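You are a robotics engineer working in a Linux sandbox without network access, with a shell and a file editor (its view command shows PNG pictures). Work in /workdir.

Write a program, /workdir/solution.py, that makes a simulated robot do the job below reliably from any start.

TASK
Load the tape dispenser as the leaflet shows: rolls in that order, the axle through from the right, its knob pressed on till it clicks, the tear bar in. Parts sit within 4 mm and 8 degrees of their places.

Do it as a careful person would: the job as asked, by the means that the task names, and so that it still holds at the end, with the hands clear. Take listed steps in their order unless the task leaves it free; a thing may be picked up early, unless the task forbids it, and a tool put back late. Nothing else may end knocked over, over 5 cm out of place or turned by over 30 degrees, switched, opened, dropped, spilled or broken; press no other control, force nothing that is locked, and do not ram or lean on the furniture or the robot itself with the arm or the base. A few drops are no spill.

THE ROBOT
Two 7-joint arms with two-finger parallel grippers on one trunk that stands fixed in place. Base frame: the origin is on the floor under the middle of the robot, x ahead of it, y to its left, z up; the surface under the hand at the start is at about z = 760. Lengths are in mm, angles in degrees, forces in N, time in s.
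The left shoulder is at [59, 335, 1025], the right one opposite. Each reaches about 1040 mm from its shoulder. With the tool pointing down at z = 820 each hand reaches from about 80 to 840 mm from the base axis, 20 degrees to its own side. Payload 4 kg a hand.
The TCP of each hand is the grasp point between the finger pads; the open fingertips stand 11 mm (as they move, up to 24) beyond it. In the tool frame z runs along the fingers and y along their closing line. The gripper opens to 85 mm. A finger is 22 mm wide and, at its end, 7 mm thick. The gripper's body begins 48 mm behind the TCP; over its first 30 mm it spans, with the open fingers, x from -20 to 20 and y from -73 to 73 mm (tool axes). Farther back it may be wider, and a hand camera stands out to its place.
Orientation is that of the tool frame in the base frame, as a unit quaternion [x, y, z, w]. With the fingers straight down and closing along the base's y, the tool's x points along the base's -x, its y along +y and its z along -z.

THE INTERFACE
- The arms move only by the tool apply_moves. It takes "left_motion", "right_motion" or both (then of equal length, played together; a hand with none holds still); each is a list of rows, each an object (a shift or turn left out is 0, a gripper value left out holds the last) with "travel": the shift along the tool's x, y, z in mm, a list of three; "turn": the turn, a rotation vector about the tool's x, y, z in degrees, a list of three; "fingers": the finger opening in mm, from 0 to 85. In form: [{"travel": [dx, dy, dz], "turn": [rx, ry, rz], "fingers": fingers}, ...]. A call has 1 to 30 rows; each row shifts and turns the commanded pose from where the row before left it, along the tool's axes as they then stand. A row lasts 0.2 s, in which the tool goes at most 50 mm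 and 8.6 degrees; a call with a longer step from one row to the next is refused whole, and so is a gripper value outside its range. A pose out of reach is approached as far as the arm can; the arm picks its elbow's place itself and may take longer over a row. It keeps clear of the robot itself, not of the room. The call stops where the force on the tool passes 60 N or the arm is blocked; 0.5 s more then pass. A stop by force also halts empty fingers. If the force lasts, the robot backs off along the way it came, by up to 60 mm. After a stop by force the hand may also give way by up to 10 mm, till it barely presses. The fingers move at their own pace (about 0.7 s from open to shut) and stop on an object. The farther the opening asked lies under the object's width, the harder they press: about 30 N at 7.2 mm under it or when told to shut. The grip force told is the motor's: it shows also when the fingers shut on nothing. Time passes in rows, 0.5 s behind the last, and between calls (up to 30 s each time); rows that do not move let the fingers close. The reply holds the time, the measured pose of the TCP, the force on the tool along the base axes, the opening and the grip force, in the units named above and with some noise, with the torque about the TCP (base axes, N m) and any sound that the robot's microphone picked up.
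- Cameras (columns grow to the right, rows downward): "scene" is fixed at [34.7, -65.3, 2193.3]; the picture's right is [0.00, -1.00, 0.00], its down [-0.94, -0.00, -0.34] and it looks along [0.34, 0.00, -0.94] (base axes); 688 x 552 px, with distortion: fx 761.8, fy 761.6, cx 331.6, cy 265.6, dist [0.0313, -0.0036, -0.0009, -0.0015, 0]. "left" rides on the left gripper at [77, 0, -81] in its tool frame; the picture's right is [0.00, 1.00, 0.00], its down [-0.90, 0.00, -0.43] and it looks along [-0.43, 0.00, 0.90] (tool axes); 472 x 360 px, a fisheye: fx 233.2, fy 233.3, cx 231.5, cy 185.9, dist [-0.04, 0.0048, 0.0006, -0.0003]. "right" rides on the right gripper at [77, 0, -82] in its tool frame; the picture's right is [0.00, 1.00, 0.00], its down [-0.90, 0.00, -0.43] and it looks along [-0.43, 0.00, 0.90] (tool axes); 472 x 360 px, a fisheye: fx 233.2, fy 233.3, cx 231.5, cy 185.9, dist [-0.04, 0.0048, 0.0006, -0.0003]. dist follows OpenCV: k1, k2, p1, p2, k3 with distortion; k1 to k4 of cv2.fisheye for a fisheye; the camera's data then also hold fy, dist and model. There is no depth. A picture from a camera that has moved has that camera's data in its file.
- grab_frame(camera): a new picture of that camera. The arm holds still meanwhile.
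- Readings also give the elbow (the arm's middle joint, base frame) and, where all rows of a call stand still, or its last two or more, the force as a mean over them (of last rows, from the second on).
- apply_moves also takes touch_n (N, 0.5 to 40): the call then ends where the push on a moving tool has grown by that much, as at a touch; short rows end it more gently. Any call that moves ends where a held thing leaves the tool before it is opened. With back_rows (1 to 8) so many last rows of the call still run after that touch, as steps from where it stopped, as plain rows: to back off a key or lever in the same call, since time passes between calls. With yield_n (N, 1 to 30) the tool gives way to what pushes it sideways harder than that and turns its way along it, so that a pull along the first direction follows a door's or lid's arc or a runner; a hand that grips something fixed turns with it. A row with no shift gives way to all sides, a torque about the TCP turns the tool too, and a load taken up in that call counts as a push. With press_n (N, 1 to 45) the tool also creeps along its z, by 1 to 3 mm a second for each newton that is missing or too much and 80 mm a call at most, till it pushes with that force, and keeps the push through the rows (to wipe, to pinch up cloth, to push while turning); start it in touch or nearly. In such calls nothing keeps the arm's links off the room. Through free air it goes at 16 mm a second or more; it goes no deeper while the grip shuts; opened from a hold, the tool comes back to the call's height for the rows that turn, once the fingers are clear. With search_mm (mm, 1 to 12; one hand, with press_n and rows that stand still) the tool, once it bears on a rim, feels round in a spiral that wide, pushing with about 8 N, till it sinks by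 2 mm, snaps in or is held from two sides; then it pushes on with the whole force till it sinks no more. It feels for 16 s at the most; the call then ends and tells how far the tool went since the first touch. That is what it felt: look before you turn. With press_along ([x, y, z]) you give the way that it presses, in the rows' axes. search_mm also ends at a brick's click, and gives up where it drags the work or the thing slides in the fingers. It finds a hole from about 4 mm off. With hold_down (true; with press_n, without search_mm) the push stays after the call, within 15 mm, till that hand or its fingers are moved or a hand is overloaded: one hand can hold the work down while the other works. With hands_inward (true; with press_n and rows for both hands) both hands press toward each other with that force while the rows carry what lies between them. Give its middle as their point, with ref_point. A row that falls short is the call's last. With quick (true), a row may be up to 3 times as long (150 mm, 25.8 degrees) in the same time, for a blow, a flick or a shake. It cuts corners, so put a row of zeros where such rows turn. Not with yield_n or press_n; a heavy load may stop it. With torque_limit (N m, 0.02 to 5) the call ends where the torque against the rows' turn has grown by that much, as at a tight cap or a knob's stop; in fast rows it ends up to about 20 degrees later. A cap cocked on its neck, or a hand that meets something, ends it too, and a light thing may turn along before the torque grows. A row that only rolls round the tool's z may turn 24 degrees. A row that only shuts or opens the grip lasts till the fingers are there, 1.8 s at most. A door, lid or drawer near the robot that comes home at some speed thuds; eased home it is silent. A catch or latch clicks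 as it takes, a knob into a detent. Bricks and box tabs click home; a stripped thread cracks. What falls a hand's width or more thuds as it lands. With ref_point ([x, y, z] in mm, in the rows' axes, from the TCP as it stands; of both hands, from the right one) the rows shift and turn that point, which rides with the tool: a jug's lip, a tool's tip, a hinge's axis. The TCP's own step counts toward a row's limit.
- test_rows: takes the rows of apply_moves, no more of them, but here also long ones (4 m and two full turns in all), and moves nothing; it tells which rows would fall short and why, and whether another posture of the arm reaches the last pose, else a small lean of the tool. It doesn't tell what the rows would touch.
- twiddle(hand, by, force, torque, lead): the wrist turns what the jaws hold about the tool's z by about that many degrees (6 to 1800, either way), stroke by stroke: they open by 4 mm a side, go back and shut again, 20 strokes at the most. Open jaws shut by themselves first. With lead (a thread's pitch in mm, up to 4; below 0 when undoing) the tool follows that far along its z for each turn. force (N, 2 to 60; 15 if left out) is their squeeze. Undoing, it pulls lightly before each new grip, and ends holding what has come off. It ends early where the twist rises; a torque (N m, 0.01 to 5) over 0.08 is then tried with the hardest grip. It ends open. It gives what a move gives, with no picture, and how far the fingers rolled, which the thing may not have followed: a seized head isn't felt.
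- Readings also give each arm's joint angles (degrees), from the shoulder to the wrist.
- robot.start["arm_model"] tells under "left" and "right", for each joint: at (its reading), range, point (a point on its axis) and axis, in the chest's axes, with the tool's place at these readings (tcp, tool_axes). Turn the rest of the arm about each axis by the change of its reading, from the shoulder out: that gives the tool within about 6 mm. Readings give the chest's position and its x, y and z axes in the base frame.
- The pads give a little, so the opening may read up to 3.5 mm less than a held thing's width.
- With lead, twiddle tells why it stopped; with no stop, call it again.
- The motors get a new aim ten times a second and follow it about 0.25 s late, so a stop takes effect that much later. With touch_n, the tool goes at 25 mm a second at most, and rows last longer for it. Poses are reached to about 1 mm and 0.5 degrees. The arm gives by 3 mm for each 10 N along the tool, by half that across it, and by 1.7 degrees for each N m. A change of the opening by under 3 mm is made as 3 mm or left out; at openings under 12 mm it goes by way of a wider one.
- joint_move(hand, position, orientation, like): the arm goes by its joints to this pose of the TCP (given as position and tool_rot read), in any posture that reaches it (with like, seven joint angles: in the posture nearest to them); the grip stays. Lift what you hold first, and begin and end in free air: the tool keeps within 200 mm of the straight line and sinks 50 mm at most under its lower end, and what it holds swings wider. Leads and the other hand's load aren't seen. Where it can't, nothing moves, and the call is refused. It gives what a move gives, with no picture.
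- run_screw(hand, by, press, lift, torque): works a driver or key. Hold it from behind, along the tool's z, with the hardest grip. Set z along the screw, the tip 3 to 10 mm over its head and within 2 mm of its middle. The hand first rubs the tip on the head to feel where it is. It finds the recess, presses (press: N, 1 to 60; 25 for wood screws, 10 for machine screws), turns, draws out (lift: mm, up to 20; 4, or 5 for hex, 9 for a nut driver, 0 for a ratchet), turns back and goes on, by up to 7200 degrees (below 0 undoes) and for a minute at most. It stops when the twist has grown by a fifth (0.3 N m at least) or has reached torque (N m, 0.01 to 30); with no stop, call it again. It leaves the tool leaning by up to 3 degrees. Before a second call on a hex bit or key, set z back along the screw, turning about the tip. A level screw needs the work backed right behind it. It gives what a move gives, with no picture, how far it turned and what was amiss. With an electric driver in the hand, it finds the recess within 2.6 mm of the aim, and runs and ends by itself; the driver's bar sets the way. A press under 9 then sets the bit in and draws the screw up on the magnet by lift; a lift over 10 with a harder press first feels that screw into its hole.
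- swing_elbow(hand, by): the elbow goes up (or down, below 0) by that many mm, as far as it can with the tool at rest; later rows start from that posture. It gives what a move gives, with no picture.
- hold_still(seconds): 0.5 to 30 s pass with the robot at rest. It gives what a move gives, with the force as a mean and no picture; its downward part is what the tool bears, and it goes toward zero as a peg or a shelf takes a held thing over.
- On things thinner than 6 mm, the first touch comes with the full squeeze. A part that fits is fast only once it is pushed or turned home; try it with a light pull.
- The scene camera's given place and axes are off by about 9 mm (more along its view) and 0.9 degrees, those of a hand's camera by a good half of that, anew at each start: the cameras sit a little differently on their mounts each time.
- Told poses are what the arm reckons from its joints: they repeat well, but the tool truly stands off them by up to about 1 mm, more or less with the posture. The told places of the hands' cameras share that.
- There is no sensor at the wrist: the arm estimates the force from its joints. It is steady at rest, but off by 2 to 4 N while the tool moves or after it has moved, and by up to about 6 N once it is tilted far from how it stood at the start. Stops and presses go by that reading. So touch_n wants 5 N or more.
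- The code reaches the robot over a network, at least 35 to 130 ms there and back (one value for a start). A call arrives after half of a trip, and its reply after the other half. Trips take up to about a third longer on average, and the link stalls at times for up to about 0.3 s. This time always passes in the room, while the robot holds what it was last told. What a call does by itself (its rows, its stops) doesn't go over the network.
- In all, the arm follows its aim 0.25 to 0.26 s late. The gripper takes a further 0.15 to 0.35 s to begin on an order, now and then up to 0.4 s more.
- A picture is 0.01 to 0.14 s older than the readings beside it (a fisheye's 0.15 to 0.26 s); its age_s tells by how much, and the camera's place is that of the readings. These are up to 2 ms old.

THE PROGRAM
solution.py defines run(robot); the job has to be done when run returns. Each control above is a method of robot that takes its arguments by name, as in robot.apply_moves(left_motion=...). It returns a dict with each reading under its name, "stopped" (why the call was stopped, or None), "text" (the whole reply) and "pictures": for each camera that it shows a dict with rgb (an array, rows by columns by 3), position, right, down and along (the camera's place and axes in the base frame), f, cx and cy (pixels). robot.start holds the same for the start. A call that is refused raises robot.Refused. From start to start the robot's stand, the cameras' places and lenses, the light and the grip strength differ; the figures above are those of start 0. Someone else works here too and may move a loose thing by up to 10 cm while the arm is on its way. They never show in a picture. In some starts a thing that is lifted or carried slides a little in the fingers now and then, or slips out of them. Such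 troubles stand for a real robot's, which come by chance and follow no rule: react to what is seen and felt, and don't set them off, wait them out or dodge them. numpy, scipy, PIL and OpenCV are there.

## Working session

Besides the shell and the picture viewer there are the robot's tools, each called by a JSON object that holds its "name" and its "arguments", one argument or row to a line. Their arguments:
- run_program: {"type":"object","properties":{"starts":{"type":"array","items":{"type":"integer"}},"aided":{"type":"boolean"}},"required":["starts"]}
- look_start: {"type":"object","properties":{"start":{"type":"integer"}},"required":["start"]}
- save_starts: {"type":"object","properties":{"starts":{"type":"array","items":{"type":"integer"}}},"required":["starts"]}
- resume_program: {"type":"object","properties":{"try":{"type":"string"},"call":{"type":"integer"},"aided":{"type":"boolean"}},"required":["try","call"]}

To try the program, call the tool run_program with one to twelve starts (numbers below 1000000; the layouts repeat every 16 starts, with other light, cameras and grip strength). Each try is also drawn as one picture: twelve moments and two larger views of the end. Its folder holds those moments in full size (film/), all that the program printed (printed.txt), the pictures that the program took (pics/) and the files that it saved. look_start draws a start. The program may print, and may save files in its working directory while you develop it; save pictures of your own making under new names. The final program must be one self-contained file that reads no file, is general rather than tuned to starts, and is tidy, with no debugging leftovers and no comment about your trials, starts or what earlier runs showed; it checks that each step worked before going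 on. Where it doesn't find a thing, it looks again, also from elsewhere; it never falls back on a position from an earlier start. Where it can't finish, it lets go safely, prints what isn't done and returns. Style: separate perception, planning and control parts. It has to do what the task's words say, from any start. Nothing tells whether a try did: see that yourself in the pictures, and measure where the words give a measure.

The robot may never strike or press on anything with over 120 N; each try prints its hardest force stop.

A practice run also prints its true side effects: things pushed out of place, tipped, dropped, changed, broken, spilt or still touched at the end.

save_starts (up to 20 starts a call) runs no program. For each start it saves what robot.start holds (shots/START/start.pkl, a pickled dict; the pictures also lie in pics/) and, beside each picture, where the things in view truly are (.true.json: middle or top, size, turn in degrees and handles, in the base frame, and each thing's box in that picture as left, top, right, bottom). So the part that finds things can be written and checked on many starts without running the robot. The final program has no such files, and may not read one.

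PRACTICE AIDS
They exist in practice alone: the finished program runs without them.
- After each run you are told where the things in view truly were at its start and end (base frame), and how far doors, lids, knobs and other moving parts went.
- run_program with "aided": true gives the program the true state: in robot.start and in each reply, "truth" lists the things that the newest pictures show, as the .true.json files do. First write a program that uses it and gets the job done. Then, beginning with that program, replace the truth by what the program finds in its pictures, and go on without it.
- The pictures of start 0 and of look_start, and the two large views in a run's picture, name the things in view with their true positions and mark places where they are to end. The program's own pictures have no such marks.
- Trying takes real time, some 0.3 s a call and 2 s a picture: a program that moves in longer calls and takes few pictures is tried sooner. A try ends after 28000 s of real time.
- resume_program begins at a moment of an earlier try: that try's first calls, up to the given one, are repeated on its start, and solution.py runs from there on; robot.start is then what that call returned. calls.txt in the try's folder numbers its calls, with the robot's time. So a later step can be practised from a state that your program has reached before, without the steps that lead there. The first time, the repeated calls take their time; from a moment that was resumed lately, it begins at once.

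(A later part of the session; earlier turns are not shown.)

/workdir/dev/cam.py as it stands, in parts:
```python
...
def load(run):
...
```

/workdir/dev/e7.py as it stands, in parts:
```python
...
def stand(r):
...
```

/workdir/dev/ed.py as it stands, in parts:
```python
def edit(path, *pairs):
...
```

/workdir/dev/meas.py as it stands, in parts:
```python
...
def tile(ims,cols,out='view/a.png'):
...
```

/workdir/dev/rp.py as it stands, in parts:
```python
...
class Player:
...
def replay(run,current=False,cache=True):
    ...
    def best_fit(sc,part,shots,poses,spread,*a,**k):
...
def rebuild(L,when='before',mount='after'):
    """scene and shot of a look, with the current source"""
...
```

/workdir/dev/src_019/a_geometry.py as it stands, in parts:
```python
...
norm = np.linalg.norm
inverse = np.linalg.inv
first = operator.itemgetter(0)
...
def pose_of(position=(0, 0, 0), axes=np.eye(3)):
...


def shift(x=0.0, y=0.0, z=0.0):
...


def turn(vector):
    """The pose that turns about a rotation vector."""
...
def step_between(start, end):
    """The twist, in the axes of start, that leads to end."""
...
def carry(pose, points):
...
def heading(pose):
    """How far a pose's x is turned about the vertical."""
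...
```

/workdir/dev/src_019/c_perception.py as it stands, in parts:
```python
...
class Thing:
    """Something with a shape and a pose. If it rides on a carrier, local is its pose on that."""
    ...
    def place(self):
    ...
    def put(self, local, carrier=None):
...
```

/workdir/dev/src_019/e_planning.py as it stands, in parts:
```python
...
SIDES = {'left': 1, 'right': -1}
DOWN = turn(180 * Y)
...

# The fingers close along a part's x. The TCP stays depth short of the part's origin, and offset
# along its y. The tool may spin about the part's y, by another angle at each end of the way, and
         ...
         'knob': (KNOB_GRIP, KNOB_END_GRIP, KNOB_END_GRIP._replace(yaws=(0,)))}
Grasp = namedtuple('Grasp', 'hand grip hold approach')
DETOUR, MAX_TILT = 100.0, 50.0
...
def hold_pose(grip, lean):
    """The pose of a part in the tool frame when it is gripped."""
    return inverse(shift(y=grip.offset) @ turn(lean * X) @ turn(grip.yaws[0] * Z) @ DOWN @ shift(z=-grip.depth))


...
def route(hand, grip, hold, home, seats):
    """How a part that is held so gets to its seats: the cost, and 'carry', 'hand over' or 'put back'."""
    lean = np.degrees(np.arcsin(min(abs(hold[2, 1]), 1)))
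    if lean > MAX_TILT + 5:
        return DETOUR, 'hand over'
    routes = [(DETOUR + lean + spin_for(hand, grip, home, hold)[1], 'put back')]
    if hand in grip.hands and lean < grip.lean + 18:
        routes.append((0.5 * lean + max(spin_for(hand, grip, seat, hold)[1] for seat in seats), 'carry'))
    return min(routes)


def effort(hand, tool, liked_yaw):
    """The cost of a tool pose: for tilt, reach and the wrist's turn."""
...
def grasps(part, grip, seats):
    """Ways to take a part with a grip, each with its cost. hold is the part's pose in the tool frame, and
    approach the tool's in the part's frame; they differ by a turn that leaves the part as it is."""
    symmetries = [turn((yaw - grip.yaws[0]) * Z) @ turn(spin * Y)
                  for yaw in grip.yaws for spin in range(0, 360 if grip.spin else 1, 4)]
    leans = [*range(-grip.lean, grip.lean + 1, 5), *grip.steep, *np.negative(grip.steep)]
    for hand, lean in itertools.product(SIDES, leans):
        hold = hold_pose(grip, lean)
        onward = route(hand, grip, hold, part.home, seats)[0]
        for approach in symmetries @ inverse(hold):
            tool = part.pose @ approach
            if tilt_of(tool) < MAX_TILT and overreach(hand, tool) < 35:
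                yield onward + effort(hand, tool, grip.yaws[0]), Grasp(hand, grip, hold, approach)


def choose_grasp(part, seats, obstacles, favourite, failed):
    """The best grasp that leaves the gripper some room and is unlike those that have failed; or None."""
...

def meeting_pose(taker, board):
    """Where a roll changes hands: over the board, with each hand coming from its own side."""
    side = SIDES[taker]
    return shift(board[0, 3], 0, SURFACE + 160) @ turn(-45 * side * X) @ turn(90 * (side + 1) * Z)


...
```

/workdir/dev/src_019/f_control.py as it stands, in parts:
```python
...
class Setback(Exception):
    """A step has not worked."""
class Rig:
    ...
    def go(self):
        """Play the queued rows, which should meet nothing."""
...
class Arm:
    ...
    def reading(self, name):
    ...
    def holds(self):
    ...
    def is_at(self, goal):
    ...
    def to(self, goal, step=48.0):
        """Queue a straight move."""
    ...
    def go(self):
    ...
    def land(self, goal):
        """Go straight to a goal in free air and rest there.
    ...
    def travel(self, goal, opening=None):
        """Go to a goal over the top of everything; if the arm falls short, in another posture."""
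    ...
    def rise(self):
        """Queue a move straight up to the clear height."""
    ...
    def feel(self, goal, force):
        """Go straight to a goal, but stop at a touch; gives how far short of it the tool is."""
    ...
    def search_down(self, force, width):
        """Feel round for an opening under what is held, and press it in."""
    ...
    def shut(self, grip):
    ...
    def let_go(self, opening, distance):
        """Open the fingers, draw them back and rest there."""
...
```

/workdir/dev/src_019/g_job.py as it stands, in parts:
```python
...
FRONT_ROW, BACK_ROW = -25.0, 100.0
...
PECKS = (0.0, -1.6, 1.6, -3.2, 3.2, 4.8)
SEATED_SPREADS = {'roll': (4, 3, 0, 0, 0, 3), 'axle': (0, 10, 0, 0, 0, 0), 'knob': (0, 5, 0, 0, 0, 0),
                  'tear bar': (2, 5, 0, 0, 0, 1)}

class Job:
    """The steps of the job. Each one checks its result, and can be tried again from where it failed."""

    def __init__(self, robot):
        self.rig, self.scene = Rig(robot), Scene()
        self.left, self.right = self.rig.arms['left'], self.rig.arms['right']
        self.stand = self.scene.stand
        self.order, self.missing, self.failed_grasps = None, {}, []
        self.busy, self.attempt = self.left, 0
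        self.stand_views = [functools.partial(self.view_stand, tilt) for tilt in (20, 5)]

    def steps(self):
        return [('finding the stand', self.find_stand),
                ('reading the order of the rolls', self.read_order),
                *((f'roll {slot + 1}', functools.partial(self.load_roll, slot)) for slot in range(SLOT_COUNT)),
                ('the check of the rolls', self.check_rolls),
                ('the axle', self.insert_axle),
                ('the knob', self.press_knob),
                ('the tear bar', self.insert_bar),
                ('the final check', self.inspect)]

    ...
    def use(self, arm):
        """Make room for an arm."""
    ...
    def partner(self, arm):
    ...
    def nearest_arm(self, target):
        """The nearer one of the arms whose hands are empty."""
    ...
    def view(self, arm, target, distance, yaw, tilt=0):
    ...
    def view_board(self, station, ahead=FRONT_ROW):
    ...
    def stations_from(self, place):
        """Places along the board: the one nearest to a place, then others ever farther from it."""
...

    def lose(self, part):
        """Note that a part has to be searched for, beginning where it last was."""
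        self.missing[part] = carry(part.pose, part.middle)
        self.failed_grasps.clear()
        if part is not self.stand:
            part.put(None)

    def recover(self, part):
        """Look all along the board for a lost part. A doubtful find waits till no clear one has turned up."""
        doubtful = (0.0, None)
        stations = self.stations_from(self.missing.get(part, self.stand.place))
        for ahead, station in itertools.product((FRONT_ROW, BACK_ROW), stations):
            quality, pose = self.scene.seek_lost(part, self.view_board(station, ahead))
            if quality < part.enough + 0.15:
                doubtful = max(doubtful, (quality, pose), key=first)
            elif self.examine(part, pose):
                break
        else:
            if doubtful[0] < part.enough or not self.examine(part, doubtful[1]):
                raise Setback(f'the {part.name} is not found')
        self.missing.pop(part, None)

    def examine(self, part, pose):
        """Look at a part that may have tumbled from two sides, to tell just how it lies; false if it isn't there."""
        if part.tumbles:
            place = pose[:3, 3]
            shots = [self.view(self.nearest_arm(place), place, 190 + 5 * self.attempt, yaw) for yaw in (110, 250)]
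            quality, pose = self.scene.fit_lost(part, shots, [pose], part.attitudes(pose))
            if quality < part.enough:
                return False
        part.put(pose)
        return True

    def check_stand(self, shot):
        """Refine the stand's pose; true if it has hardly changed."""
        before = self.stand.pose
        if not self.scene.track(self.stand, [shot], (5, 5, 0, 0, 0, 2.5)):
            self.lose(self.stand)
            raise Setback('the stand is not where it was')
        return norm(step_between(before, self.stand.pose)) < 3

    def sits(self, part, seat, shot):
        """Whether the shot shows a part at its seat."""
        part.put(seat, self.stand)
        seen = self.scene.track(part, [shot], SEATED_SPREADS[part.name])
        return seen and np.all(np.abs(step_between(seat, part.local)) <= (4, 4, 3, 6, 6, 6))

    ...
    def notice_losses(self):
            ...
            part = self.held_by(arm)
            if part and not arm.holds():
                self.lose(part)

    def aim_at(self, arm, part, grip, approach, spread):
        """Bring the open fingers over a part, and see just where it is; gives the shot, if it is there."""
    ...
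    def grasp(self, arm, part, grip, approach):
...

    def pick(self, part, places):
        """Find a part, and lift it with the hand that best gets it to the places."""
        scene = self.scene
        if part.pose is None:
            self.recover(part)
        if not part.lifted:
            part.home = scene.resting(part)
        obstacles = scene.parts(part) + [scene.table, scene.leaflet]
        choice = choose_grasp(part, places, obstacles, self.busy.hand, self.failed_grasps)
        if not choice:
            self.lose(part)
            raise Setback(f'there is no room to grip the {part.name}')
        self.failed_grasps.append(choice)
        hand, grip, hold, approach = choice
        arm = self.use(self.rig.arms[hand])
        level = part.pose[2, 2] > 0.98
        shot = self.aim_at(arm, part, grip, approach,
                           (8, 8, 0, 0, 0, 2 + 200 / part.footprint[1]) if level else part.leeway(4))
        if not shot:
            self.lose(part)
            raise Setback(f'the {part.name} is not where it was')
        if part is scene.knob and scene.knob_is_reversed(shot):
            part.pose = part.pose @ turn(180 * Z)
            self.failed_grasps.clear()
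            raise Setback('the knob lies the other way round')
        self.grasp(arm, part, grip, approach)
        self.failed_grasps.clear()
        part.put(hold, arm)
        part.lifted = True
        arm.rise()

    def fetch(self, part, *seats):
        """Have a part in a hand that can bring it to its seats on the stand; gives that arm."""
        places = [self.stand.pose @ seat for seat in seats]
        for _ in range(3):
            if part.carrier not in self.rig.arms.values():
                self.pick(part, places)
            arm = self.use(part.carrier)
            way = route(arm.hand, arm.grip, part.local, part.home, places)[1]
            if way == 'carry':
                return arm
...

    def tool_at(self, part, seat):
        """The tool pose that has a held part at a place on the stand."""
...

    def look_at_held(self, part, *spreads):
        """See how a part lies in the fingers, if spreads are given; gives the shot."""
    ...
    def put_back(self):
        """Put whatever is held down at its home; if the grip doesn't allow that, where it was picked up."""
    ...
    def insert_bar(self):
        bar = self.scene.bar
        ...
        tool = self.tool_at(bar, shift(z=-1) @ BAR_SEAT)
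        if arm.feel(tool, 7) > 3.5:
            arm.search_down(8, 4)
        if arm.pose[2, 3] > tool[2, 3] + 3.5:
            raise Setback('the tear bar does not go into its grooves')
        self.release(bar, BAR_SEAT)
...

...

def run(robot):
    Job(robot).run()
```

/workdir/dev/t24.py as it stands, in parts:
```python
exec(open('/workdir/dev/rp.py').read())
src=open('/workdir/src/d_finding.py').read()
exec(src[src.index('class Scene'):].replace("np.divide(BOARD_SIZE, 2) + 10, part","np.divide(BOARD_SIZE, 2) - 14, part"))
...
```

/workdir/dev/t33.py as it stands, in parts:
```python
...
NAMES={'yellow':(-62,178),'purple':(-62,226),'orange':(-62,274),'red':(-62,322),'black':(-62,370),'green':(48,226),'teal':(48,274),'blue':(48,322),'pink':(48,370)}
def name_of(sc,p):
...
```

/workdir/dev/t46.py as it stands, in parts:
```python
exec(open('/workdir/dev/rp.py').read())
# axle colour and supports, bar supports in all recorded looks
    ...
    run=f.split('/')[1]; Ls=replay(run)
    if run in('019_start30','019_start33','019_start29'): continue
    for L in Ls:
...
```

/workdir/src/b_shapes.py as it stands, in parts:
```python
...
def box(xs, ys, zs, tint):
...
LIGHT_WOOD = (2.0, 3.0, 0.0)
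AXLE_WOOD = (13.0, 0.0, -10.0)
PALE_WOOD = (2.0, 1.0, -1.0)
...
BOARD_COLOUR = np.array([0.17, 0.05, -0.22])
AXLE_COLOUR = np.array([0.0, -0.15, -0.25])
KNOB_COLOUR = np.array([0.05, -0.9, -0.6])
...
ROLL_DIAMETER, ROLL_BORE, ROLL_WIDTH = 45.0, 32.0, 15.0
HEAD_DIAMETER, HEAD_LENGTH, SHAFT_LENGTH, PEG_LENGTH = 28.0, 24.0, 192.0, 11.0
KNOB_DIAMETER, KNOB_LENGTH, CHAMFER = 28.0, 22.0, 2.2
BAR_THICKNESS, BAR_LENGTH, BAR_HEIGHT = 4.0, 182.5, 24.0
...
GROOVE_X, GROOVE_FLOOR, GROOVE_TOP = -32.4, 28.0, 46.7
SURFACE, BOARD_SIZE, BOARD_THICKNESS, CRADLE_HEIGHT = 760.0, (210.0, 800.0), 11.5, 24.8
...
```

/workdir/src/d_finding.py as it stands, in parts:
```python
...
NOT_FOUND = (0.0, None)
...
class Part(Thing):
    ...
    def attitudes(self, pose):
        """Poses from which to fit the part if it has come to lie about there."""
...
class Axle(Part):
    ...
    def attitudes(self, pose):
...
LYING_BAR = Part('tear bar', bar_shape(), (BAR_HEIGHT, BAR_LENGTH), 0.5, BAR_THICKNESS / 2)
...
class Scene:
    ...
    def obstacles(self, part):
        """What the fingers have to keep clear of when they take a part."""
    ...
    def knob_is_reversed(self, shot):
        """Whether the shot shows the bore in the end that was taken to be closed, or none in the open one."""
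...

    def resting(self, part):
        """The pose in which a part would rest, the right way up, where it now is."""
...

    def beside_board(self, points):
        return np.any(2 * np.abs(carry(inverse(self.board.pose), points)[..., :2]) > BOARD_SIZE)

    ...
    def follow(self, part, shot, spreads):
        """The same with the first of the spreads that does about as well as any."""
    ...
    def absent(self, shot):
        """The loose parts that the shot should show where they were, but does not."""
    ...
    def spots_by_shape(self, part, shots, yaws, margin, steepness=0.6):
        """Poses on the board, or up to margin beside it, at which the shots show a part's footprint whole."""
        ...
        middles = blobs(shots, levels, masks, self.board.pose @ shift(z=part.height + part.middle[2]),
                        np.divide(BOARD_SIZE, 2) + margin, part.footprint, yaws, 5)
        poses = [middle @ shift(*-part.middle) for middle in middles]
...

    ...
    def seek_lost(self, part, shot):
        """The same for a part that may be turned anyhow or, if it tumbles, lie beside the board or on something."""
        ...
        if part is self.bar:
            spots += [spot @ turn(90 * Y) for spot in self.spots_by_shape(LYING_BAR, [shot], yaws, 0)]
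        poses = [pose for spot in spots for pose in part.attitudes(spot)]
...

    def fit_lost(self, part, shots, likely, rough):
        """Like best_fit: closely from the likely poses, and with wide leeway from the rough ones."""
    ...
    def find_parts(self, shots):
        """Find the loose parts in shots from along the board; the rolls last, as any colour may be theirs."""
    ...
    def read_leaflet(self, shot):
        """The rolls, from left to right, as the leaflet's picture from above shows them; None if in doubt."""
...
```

View /workdir/view/a.png

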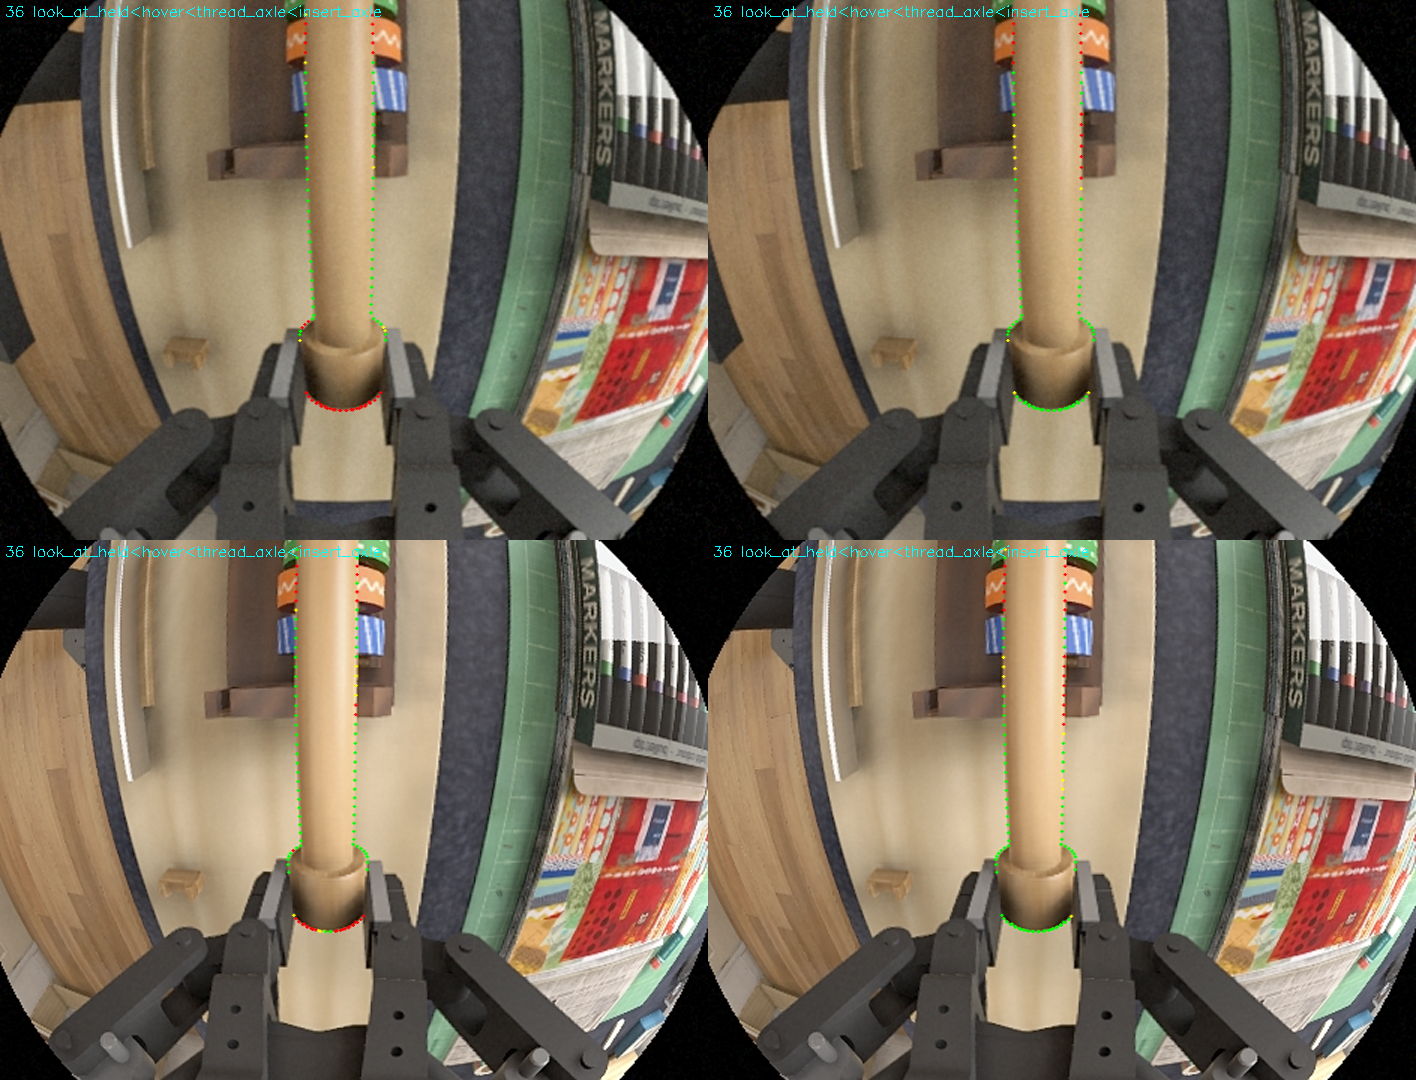

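```bash
cd /workdir; cat > /tmp/e2.py <<'E'
exec(open('/workdir/dev/ed.py').read())
edit('b_shapes.py',
("AXLE_WOOD = (13.0, 0.0, -10.0)","AXLE_WOOD = (12.0, 0.0, -12.0)"),
("AXLE_COLOUR = np.array([0.0, -0.15, -0.25])","AXLE_COLOUR = np.array([-0.13, -0.3, -0.48])"))
edit('e_planning.py',
(("# The fingers close along","Grasp = namedtuple"),'''# The fingers close along a part's x, or along its z if they come from its flank. The TCP stays depth
# short of the part's origin, and offset along its y. The tool may spin about the part's y, by another
# angle at each end of the way, and lean about its x. The steep leans serve for a part that has fallen
# over, and call for a new grip. Widths: of the part, and the openings to come with, to hold and to let go.
Grip = namedtuple('Grip', 'hands yaws depth offset spin lean steep width opening squeeze release flank', defaults=[0])
ROLL_GRIP = Grip(('left', 'right'), (90, 270), 16, 0, 24, 15, (30, 45, 60, 75, 90, 105), ROLL_DIAMETER, 60, 38, 54)
AXLE_GRIP = Grip(('right',), (270,), 14, -2, 30, 0, (), HEAD_DIAMETER, 48, 0, 44)
KNOB_GRIP = Grip(('left',), (270,), 18, 2, 40, 0, (25, 45), KNOB_DIAMETER, 44, 0, 44)
BAR_GRIP = Grip(('left', 'right'), (270, 90), 24, 0, 0, 20, (), BAR_THICKNESS, 24, 0, 16)
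HEAD_GRIP = AXLE_GRIP._replace(offset=-3.5)
STOP_GRIP = KNOB_GRIP._replace(depth=14, opening=36)

# Where there is no room beside a part, it is taken by its ends, and put back to be gripped anew.
# A tear bar that lies flat is taken by its edges, and handed over.
ROLL_END_GRIP = Grip((), (180, 0), 18, 0, 24, 0, (), ROLL_WIDTH, 29, 8, 25)
KNOB_END_GRIP = Grip((), (180,), 18, 0, 40, 0, (), KNOB_LENGTH, 36, 0, 32)
BAR_EDGE_GRIP = Grip((), (270, 90), 22.3, 0, 0, 0, (), BAR_HEIGHT, 33, 0, 36, flank=90)
GRIPS = {'roll': (ROLL_GRIP, ROLL_END_GRIP), 'axle': (AXLE_GRIP,),
         'knob': (KNOB_GRIP, KNOB_END_GRIP, KNOB_END_GRIP._replace(yaws=(0,))),
         'tear bar': (BAR_GRIP, *(BAR_EDGE_GRIP._replace(offset=offset) for offset in (-55, 55, -78, 78)))}
'''),
('''    return inverse(shift(y=grip.offset) @ turn(lean * X) @ turn(grip.yaws[0] * Z) @ DOWN @ shift(z=-grip.depth))
''','''    tool = turn(lean * X) @ turn(grip.yaws[0] * Z) @ DOWN @ shift(z=-grip.depth)
    return inverse(shift(y=grip.offset) @ turn(grip.flank * Y) @ tool)
'''),
("    if lean > MAX_TILT + 5:\n        return DETOUR, 'hand over'","    if lean > MAX_TILT + 5 or grip.flank:\n        return DETOUR + 0.2 * abs(grip.offset), 'hand over'"),
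('''    symmetries = [turn((yaw - grip.yaws[0]) * Z) @ turn(spin * Y)
                  for yaw in grip.yaws for spin in range(0, 360 if grip.spin else 1, 4)]
''','''    symmetries = [turn((yaw - grip.yaws[0]) * Z) @ turn(spin * Y)
                  for yaw in grip.yaws for spin in range(0, 360, 4 if grip.spin else 180)]
'''),
(("def meeting_pose",None),'''def meeting_pose(taker, grip, board):
    """Where a part changes hands: over the board, with each hand coming from its own side.

    The fingers of the two hands cross on a roll, and are side by side on the tear bar.
    """
    side = SIDES[taker]
    yaw = 90 * (side + 1) if grip is ROLL_GRIP else -90
    return shift(board[0, 3], 0, SURFACE + 160) @ turn(-45 * side * X) @ turn(yaw * Z)


def offering_pose(giver, grip, meeting, hold):
    """The tool pose that has a part there, ready to be taken with the grip."""
    spins = (90, -90) if grip is ROLL_GRIP else (0, 180)
    tools = [meeting @ turn(flip * Z) @ turn(spin * Y) @ inverse(hold) for flip in (0, 180) for spin in spins]
    return min(tools, key=lambda tool: effort(giver, tool, 180))
'''))
edit('g_job.py',
(("SEATED_SPREADS","class Job"),'''STAND_SPREADS = ((5, 5, 0, 0, 0, 2.5), (16, 16, 0, 0, 0, 8))
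SEATED_SPREADS = {'roll': (4, 3, 0, 0, 0, 3), 'axle': (0, 10, 0, 0, 0, 0), 'knob': (0, 5, 0, 0, 0, 0),
                  'tear bar': (2, 5, 0, 0, 0, 1)}
OFFERED_SPREADS = {'roll': ((0, 8, 6, 15, 0, 0), (0, 12, 12, 30, 0, 0)), 'tear bar': ((2, 6, 0, 0, 0, 4),)}


'''),
("        self.order, self.missing, self.failed_grasps = None, {}, []\n","        self.order, self.missing, self.failed_grasps, self.dropped = None, {}, [], False\n"),
("                ('the final check', self.inspect)]","                ('the final check', self.inspect),\n                ('the spare rolls', self.restore_spares)]"),
(("    def lose(self, part):","    def sits("),'''    def lose(self, part):
        """Note that a part has to be searched for, beginning where it last was."""
        self.missing[part] = carry(part.pose, part.middle)
        self.failed_grasps.clear()
        if part is not self.stand:
            part.put(None)

    def recover(self, part):
        """Look all along the board for a lost part. A doubtful find waits till no clear one has turned up."""
        doubtful = NOT_FOUND
        stations = self.stations_from(self.missing.get(part, self.stand.place))
        for ahead, station in itertools.product((FRONT_ROW, BACK_ROW), stations):
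            shot = self.view_board(station, ahead)
            self.review(shot, part)
            quality, pose = self.scene.seek_lost(part, shot)
            if quality < part.clearly:
                doubtful = max(doubtful, (quality, pose), key=first)
            elif self.examine(part, pose):
                break
        else:
            if doubtful[0] < part.enough or not self.examine(part, doubtful[1]):
                raise Setback(f'the {part.name} is not found')
        self.missing.pop(part, None)

    def review(self, shot, wanted=None):
        """What falls may knock other parts away: note those, and roughly where they now are."""
        for part in self.scene.absent(shot):
            self.lose(part)
        for part in self.missing:
            if part.pose is None and part is not wanted:
                quality, pose = self.scene.seek_lost(part, shot)
                part.put(pose if quality >= part.clearly else None)

    def examine(self, part, pose):
        """Look at a part that may have tumbled from three sides, to tell just how it lies; false if it isn't there."""
        part.put(pose)
        if part.tumbles:
            middle = carry(pose, part.middle)
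            shots = [self.view(self.nearest_arm(middle), middle, 190 + 5 * self.attempt, yaw, tilt)
                     for yaw, tilt in ((110, 0), (180, 30), (250, 0))]
            quality, pose = self.scene.fit_lost(part, shots, [pose], part.attitudes(pose))
            part.put(pose if quality >= part.enough else None)
        return part.pose is not None

    def check_stand(self, shot):
        """Refine the stand's pose; true if it has hardly changed."""
        before = self.stand.pose
        if not self.scene.follow(self.stand, shot, STAND_SPREADS):
            self.lose(self.stand)
            raise Setback('the stand is not where it was')
        return norm(step_between(before, self.stand.pose)) < 3

'''),
("            if part and not arm.holds():\n                self.lose(part)","            if part and not arm.holds():\n                self.lose(part)\n                self.dropped = True"),
(("    def pick(self","    def tool_at"),'''    def pick(self, part, places):
        """Find a part, and lift it with the hand that best gets it to the places."""
        scene = self.scene
        if part.pose is None or part in self.missing:
            self.recover(part)
        if part.home is None:
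            part.home = scene.resting(part)
        choice = choose_grasp(part, places, scene.obstacles(part), self.busy.hand, self.failed_grasps)
        if not choice:
            self.lose(part)
            raise Setback(f'there is no room to grip the {part.name}')
        self.failed_grasps.append(choice)
        hand, grip, hold, approach = choice
        arm = self.use(self.rig.arms[hand])
        level = part.pose[2, 2] > 0.98
        spread = (8, 8, 0, 0, 0, 2 + 200 / part.footprint[1]) if level else 4
        shot = self.aim_at(arm, part, grip, approach, spread)
        if not shot:
            self.lose(part)
            raise Setback(f'the {part.name} is not where it was')
        if part is scene.knob and scene.knob_is_reversed(shot):
            part.pose = part.pose @ turn(180 * Z)
            self.failed_grasps.clear()
            raise Setback('the knob lies the other way round')
        if scene.at_home(part):
            part.home = scene.resting(part)
        self.grasp(arm, part, grip, approach)
        self.failed_grasps.clear()
        part.put(hold, arm)
        arm.rise()

    def fetch(self, part, *seats):
        """Have a part in a hand that can bring it to its seats on the stand; gives that arm."""
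        places = [self.stand.pose @ seat for seat in seats]
        for _ in range(3):
            if part.carrier not in self.rig.arms.values():
                self.pick(part, places)
            arm = self.use(part.carrier)
            way = route(arm.hand, arm.grip, part.local, part.home, places)[1]
            if way == 'carry':
                return arm
            if way == 'hand over':
                self.hand_over(part)
            else:
                self.put_back()
        raise Setback(f'the {part.name} is not held the right way')

    def hand_over(self, part):
        """Pass a part that was lying down to the other hand, which takes it with its usual grip."""
        giver, taker, grip = part.carrier, self.partner(part.carrier), GRIPS[part.name][0]
        meeting, hold = meeting_pose(taker.hand, grip, self.scene.board.pose), hold_pose(grip, 0)
        giver.travel(offering_pose(giver.hand, grip, meeting, part.local))
        self.look_at_held(part, *OFFERED_SPREADS[part.name])
        giver.land(offering_pose(giver.hand, grip, meeting, part.local))
        tool = meeting @ inverse(hold)
        taker.travel(tool @ shift(z=-70), grip.opening)
        taker.to(tool, 15).shut(grip)
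        if taker.reading('width') < grip.squeeze + 2:
            taker.let_go(grip.opening, 70)
            raise Setback(f'the other hand has missed the {part.name}')
        part.put(hold, taker)
        giver.let_go(giver.grip.opening, 70)

'''),
('''        if arm.feel(tool, 7) > 3.5:
            arm.search_down(8, 4)
        if arm.pose[2, 3] > tool[2, 3] + 3.5:
''','''        if arm.feel(tool, 7) > GROOVE_TOP - GROOVE_FLOOR - 4:
            arm.search_down(8, 4)
        elif not arm.is_at(tool):
            arm.feel(tool, 12)
        if arm.pose[2, 3] > tool[2, 3] + 4:
'''),
('''

def run(robot):''','''
    def restore_spares(self):
        """If something has fallen, see that the spare rolls still stand in their places."""
        for roll in [roll for roll in self.scene.rolls if self.dropped and roll not in self.order]:
            for _ in range(3):
                if not roll.carrier and roll not in self.missing:
                    self.review(self.view(self.nearest_arm(roll.place), roll.place, 230, 180, 20), roll)
                if roll in self.missing:
                    self.recover(roll)
                if self.scene.at_home(roll):
                    break
                self.fetch(roll, inverse(self.stand.pose) @ roll.home)
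                self.put_back()
            else:
                raise Setback('a spare roll does not stay in its place')


def run(robot):'''))
edit('d_finding.py',
("    def beside_board(",'''    def at_home(self, part):
        """Whether a part rests much as it did at first."""
        miss = carry(inverse(part.home), part.place)
        return (not part.carrier and norm(miss) < 30 and abs(miss[2]) < 5
                and abs(part.pose[:3, 1] @ part.home[:3, 1]) > 0.95)

    def beside_board('''))
E
python3 /tmp/e2.py; ./build.sh dev; cat dev/t36.py; cat dev/dry.py | head -70
```

```text
1928 solution.py
__name__='x'
exec(open('/workdir/dev/t33.py').read())
from collections import Counter
m0=match; M=[]
def match(g):
    r=m0(g); M.append(r); return r
for run,Ls in [d for d in data if d[1]][int(sys.argv[1]):]:
    sc=None
    for L in Ls[:4]:
        s0,s,by=rebuild(L); sc=sc or s0
        if 'view_board' in L['stack']: sc.find_rolls(s)
        else: M.clear(); o=sc.read_leaflet(s)
    names=[name_of(sc,r.place) for r in sc.rolls]
    print(run,len(names),'missing',set(NAMES)-set(names),'false',[np.round(carry(inverse(sc.board.pose),r.place)[:2]).tolist() for r,n in zip(sc.rolls,names) if n=='false'],o and ''.join(name_of(sc,r.place)[0] for r in o),M and np.round(M[0][1:],2), sc.leaflet.pose is not None and np.round(carry(inverse(sc.board.pose),sc.leaflet.place)))
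exec(open('/workdir/dev/t.py').read())
import sys
class Fake:
    class Refused(Exception): pass
    def __init__(s,k):
        s.start=pickle.load(open(f'/workdir/shots/{k}/start.pkl','rb')); s.P={h:tool_of(s.start,h) for h in SIDES}; s.w={h:85 for h in SIDES}; s.t=0; s.worst={h:[0,999,-999] for h in SIDES}; s.n=0; s.near=1e9
    def reply(s,**k):
        d=dict(stopped=None,**k); s.n+=1
        for h in SIDES:
            d[h+'_position']=s.P[h][:3,3].tolist(); d[h+'_tool_rot']=Rotation.from_matrix(s.P[h][:3,:3]).as_quat().tolist(); d[h+'_width']=s.w[h]; d[h+'_wrist_force']=[0,0,0]
        return d
    def apply_moves(s,left_motion=None,right_motion=None,**k):
        for h,rows in (('left',left_motion),('right',right_motion)):
            for r in rows or []:
                tr,tu=np.array(r.get('travel',[0,0,0])),np.array(r.get('turn',[0,0,0]))
                assert norm(tr)<=50 and (norm(tu)<=8.6 or norm(tr)==0 and norm(tu[:2])==0 and norm(tu)<=24),r
                s.P[h]=s.P[h]@twist(np.r_[tr,tu])
                if 'fingers' in r: s.w[h]={38:45,0:(4 if s.job.scene.knob.carrier is s.job.stand else 28)}.get(r['fingers'],r['fingers'])
                w=s.worst[h]; rel=coordinates(h,s.P[h])[6]-bearing(h,s.P[h]); w[:]=max(w[0],norm(carry(s.P[h],-309.5*Z)-shoulder(h))),min(w[1],rel),max(w[2],rel)
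                s.near=min(s.near,min(norm(carry(s.P['left'],-a*Z)-carry(s.P['right'],-a*Z)) for a in (0,100,200,300)))
        s.t+=0.6+0.2*len(left_motion or right_motion)
        return s.reply(heard='snap' if k.get('press_n',0)>22 else None)
    def joint_move(s,hand,position,orientation,like): s.P[hand]=pose_of(position,Rotation.from_quat(orientation).as_matrix()); s.t+=3; return s.reply()
    def grab_frame(s,camera): s.t+=0.5; return dict(pictures=s.start['pictures'])
def fit(*a,**k): pass
def support(*a,**k): return 1
Bar.fit=lambda *a:None; Bar.support=lambda *a:1; Scene.has_room=lambda *a:True
for k,b in ((0,(575,-130)),(1,(525,-80)),(2,(675,-230)),(4,(675,-80))):
    f=Fake(k); j=f.job=Job(f); sc=j.scene; B=upright((*b,771.5))
    def seek(part,shots,yaws,st=0):
        return 1,B@{sc.stand:shift(32,20,0),sc.knob:shift(-61,120,14),sc.bar:shift(-75,-20,12),sc.axle:shift(-62,-362,24.8)}[part]
    def rolls(shot):
        if sc.rolls: return
        for x,y in [(48,274),(-62,178),(-62,226),(-62,322),(48,226),(-62,274),(48,322)]:
            sc.rolls.append(new_roll(np.array([.1,-.5,-.3]))); sc.rolls[-1].pose=B@shift(x,y,22.5)
    sc.seek=seek; sc.find_rolls=rolls; sc.find_board=lambda s:(sc.board.put(B),True)[1]; sc.read_leaflet=lambda s:sc.rolls; sc.leaflet.pose=B@shift(113,253,-11.5)@turn(-60*Y); sc.looks_like=lambda *a:True
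    sc.knob_is_reversed=lambda s:False
    cg=globals().setdefault('cg0',choose_grasp)
    def choose_grasp(part,*a):
        t=time.time(); r=cg(part,*a); tool=part.pose@r.approach; ro=route(r.hand,r.grip,r.hold,part.home,a[0])
        print('  ',part.name[:4],r[0][0],'lean %.0f'%np.degrees(np.arcsin(r.hold[2,1])),'tilt %.0f yaw %.0f'%(tilt_of(tool),coordinates(r[0],tool)[6]),ro[1],'%.0f %.1fs'%(ro[0],time.time()-t),end=';'); return r
    j.run(); print(k,round(f.t),f.n,{h:np.round(w).tolist() for h,w in f.worst.items()},round(f.near))
```

```bash
cd /workdir; cat > /tmp/e3.py <<'E'
exec(open('/workdir/dev/ed.py').read())
edit('g_job.py',
('''        if part.home is None:
            part.home = scene.resting(part)
''','''        if part.home is None:
            part.home = pose_of((*part.place[:2], scene.board.place[2] + part.height), scene.board.pose[:3, :3])
'''),
('''        if scene.at_home(part):
            part.home = scene.resting(part)
''','''        if level and scene.at_home(part):
            part.home = pose_of((*part.place[:2], part.home[2, 3]), part.home[:3, :3])
'''))
edit('d_finding.py',(("    def resting(","    def at_home"),""))
E
python3 /tmp/e3.py; ./build.sh dev; cat > /tmp/t.py <<'E'
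exec(open('/workdir/dev/rp.py').read())
Ls=replay('019_start30'); ims=[]
L0=[L for L in Ls if 'read_order' in L['stack']][-1]; home=rebuild(L0,'after')[0].bar.pose; print(home[:3,3])
shots=[]
for i in (99,100,101):
    sc,s,by=rebuild(Ls[i]); sc.bar.put(None); sc.bar.home=home
    t=time.time(); q,p=sc.seek_lost(sc.bar,s); print(i,q,None if p is None else (p[:3,3],p[:3,0],p[:3,1]),time.time()-t)
    rack=Thing('rack',[box((-9, 9), (-45, 45), (-BAR_HEIGHT / 2, -3), (1,1,1))],home)
    sc.bar.put(p); shots.append(s)
    if p is not None: best=p
    ims.append(draw(s,[rack]+[sc.bar]*(p is not None),sc=2.5,crop=(620,700)))
q,p=sc.fit_lost(sc.bar,shots,[best],[best]); print(q,p)
tile(ims,3)
for run in ('019_start28','019_start34','019_start35'):
    print([L['opening'] for L in replay(run) if 'look_at_held' in L['stack']])
E
python3 /tmp/t.py
```

```text
1924 solution.py
[ 601.74 -201.68  783.5 ]
99 0.30628831007010193 (array([ 556.33, -205.01,  783.5 ]), array([-1.  , -0.01,  0.  ]), array([ 0.01, -1.  ,  0.  ])) 2.913485288619995
100 0.7394823784563502 (array([ 648.88, -196.46,  771.33]), array([-0.02, -0.01, -1.  ]), array([ 0.  ,  1.  , -0.01])) 2.5857300758361816
101 0.3827308789952356 (array([ 557.27, -178.34,  783.5 ]), array([1.  , 0.01, 0.  ]), array([-0.01,  1.  ,  0.  ])) 2.1870205402374268
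0.2531198211859233 [[   1.     -0.02    0.    556.93]
 [   0.02    1.      0.   -220.93]
 [   0.      0.      1.    783.5 ]
 [   0.      0.      0.      1.  ]]
[45.4, 45.4, 45.4, 45.4, 45.4, 44.6, 44.6, 27.7, 27.7, 27.7, 27.7, 4.0, 4.0, 4.0]
[44.9, 45.2, 45.2, 45.2, 44.9, 45.2, 45.2, 27.5, 27.9, 27.9, 27.9, 4.1, 4.1, 4.1]
[45.1, 45.1, 45.1, 45.1, 45.1, 45.1, 44.8, 27.8, 27.8, 27.8, 27.8, 4.1, 4.1, 4.1]
```

View /workdir/view/a.png

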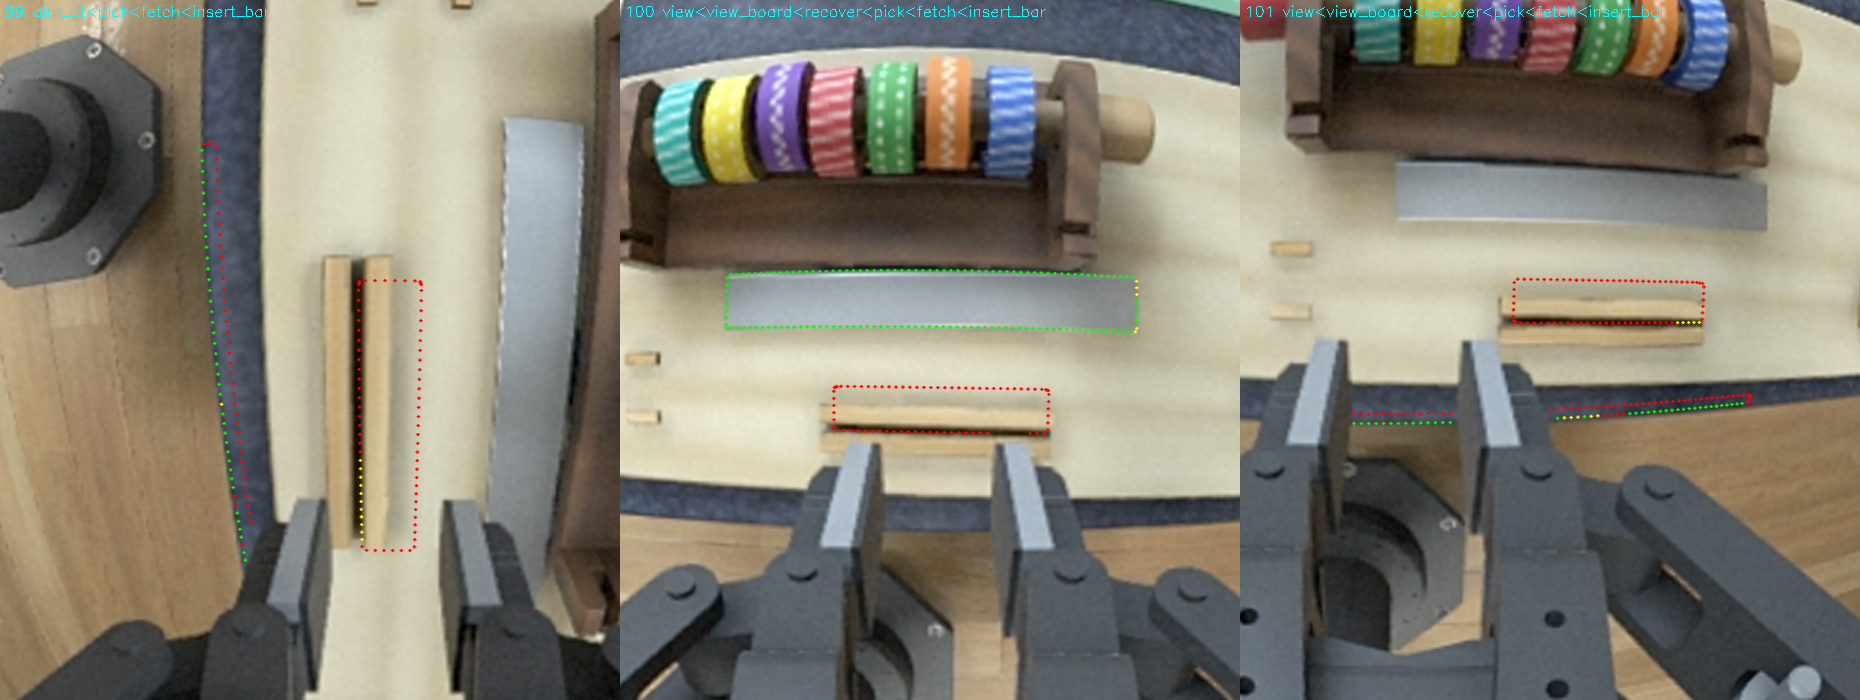

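```bash
cd /workdir; cat > /tmp/t.py <<'E'
exec(open('/workdir/dev/rp.py').read())
Ls=replay('019_start30'); ims=[]
for i in (99,100,101,102):
    sc,s,by=rebuild(Ls[i]); sc.bar.put(None)
    for m in (0,-14):
        sp=sc.spots_by_shape(LYING_BAR,[s],range(0,180,4),m)
        print(i,m,[(*p[:2,3].round().astype(int).tolist(),round(heading(p)),round(sc.best_fit(sc.bar,[s],[p@turn(90*Y)],12)[0],2)) for p in sp])
for run,i in (('019_start38',53),('019_start38',51),('019_start35',55)):
    Ls=replay(run); L0=[L for L in Ls if 'aim_at' in L['stack'] and 'insert_bar' in L['stack'] and L['i']<i][-1]; home=[e[3] for e in L0['events'] if e[0]=='fit'][0]
    sc,s,by=rebuild(Ls[i])
    rack=Thing('rack',[box((-9, 9), (-45, 45), (-BAR_HEIGHT / 2, -3), (1,1,1))],home)
    ims.append(draw(s,[rack],sc=4,crop=(500,450)))
tile(ims,3)
E
python3 /tmp/t.py
```

```text
99 0 [(644, -163, 8, np.float64(0.2)), (571, -223, 20, np.float64(0.08)), (574, -156, 156, np.float64(0.15)), (580, -242, 28, np.float64(0.09)), (611, -130, 104, np.float64(0.08))]
99 -14 [(645, -162, 8, np.float64(0.2)), (610, -131, 104, np.float64(0.03)), (636, -194, 168, 0.0), (635, -122, 104, np.float64(0.17))]
100 0 [(651, -200, 0, np.float64(0.74)), (651, -248, 0, np.float64(0.11))]
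100 -14 [(650, -198, 0, np.float64(0.74)), (650, -252, 0, np.float64(0.11)), (647, -174, 8, np.float64(0.18)), (584, -148, 156, np.float64(0.14)), (599, 5, 36, np.float64(0.12))]
101 0 [(569, 108, 4, np.float64(0.28)), (644, -160, 8, np.float64(0.15))]
101 -14 [(645, -159, 8, np.float64(0.15)), (650, -198, 0, np.float64(0.65)), (640, -109, 8, np.float64(0.11))]
102 0 [(651, -200, 0, np.float64(0.77)), (651, -236, 0, np.float64(0.14)), (645, -168, 12, np.float64(0.11))]
102 -14 [(650, -201, 0, np.float64(0.77)), (650, -237, 0, np.float64(0.13)), (645, -165, 8, np.float64(0.12)), (648, -260, 172, np.float64(0.09)), (646, -391, 176, np.float64(0.04))]
```

View /workdir/view/a.png

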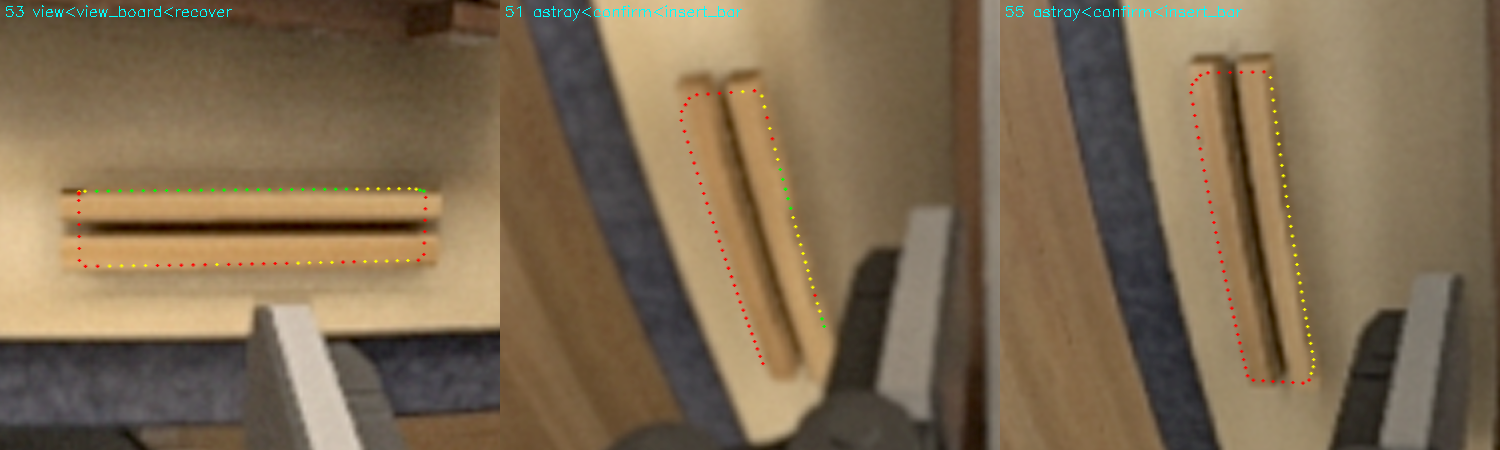

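```bash
cd /workdir; cat > /tmp/e4.py <<'E'
exec(open('/workdir/dev/ed.py').read())
edit('b_shapes.py',("box((-9, 9), (-45, 45)","box((-9, 9), (-49, 49)"))
edit('d_finding.py',("LYING_BAR, [shot], yaws, 0)","LYING_BAR, [shot], yaws, -14)"),("part.footprint, yaws, 5)","part.footprint, yaws, 7)"))
E
python3 /tmp/e4.py; cat > dev/t47.py <<'E'
__name__='x'
exec(open('/workdir/dev/t33.py').read())
data=pickle.load(open('dev/survey2.pkl','rb'))
m0=match; M=[]
def match(g):
    r=m0(g); M.append(r); return r
TRUE={'knob':(-61,120),'axle':(-62,-362),'tear bar':(-75,-20)}
for run,grp,extra in [d for d in data if d[0]>=sys.argv[2]][int(sys.argv[1])::2]:
    sc=None; shots=[]; o=None; M.clear()
    for L in grp:
        s0,s,by=rebuild(L); sc=sc or s0
        if 'view_board' in L['stack']: shots.append(s)
    t=time.time(); sc.find_parts(shots); t=time.time()-t
    for L in grp[len(shots):]:
        o=o or sc.read_leaflet(rebuild(L)[1])
    names=[name_of(sc,r.place) for r in sc.rolls]
    loc=lambda p:carry(inverse(sc.board.pose),p.place)[:2]
    print(run[:3]+run[9:],'miss',set(NAMES)-set(names) or '','false',[loc(r).round().tolist() for r,n in zip(sc.rolls,names) if n=='false'],o and ''.join(name_of(sc,r.place)[0] for r in o),len(M),M and np.round(M[-1][1:],2),[None if p.pose is None else round(norm(loc(p)-TRUE[p.name])) for p in (sc.knob,sc.axle,sc.bar)],round(t),flush=True)
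E
(timeout 570 python3 dev/t47.py 0 0 > /tmp/o0 2>&1 & timeout 570 python3 dev/t47.py 1 0 > /tmp/o1 2>&1; wait); sort /tmp/o0 /tmp/o1
```

```text
01316 miss  false [] typrgob 1 [0.18 0.22] [4, None, 2] 6
01317 miss  false [] typrgob 1 [0.15 0.23] [2, 180, 1] 6
01318 miss  false [] typrgob 1 [0.17 0.18] [3, None, 2] 4
01319 miss  false [] typrgob 1 [0.2  0.16] [1, None, 5] 4
01320 miss  false [] typrgob 1 [0.18 0.24] [3, None, 3] 5
01321 miss  false [] typrgob 1 [0.16 0.24] [1, None, 3] 3
01322 miss  false [] typrgob 1 [0.19 0.17] [1, None, 2] 5
01323 miss  false [] typrgob 1 [0.18 0.21] [2, None, 3] 4
01324 miss  false [] typrgob 1 [0.18 0.18] [2, None, 1] 4
01325 miss {'black', 'pink'} false [[-67.0, 365.0], [72.0, 226.0]] typrgob 1 [0.19 0.23] [6, None, 4] 4
01326 miss  false [] typrgob 1 [0.17 0.25] [1, None, 3] 5
01327 miss  false [] typrgob 1 [0.17 0.19] [3, 181, 2] 4
0170 miss  false [] typrgob 1 [0.14 0.3 ] [1, None, 0] 6
0171 miss  false [] typrgob 1 [0.17 0.24] [1, None, 3] 5
0172 miss  false [] typrgob 1 [0.13 0.25] [1, 282, 0] 6
0173 miss  false [] typrgob 1 [0.18 0.24] [2, None, 1] 5
0174 miss  false [] typrgob 1 [0.15 0.29] [2, None, 2] 6
0175 miss  false [] typrgob 1 [0.21 0.14] [2, None, 2] 5
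0176 miss  false [] typrgob 1 [0.17 0.18] [2, None, 1] 6
0177 miss  false [] typrgob 1 [0.16 0.18] [3, 181, 1] 5
01810 miss  false [] typrgob 1 [0.16 0.2 ] [2, 180, 4] 5
01811 miss  false [] typrgob 1 [0.17 0.25] [4, None, 5] 5
01812 miss  false [] typrgob 1 [0.18 0.21] [1, None, 1] 5
01813 miss  false [] typrgob 1 [0.12 0.25] [2, None, 0] 6
01814 miss  false [] typrgob 1 [0.16 0.2 ] [2, None, 1] 6
01815 miss  false [] typrgob 1 [0.17 0.22] [0, None, 2] 5
0188 miss {'pink'} false [[-42.0, 125.0]] None 1 [0.19 0.05] [1, None, 2] 6
0189 miss  false [] typrgob 1 [0.16 0.24] [6, None, 5] 5
01928 miss  false [] typrgob 1 [0.17 0.21] [2, 1, 1] 10
01929 miss  false [] None 0 [] [1, 1, 22] 10
01930 miss  false [] typrgob 1 [0.14 0.14] [1, 2, 4] 10
01931 miss  false [] typrgob 1 [0.15 0.25] [3, 2, 5] 10
01932 miss  false [] typrgob 1 [0.16 0.22] [2, 1, 2] 9
01933 miss  false [] typrgob 1 [0.27 0.13] [5, 3, 3] 9
01934 miss  false [] typrgob 1 [0.16 0.17] [3, 6, 4] 9
01935 miss  false [] typrgob 1 [0.17 0.16] [4, 3, 3] 8
01937 miss  false [] typrgob 1 [0.11 0.25] [2, 3, 2] 8
01938 miss  false [[75.0, 239.0]] typrgob 1 [0.21 0.22] [1, 1, 1] 9
```

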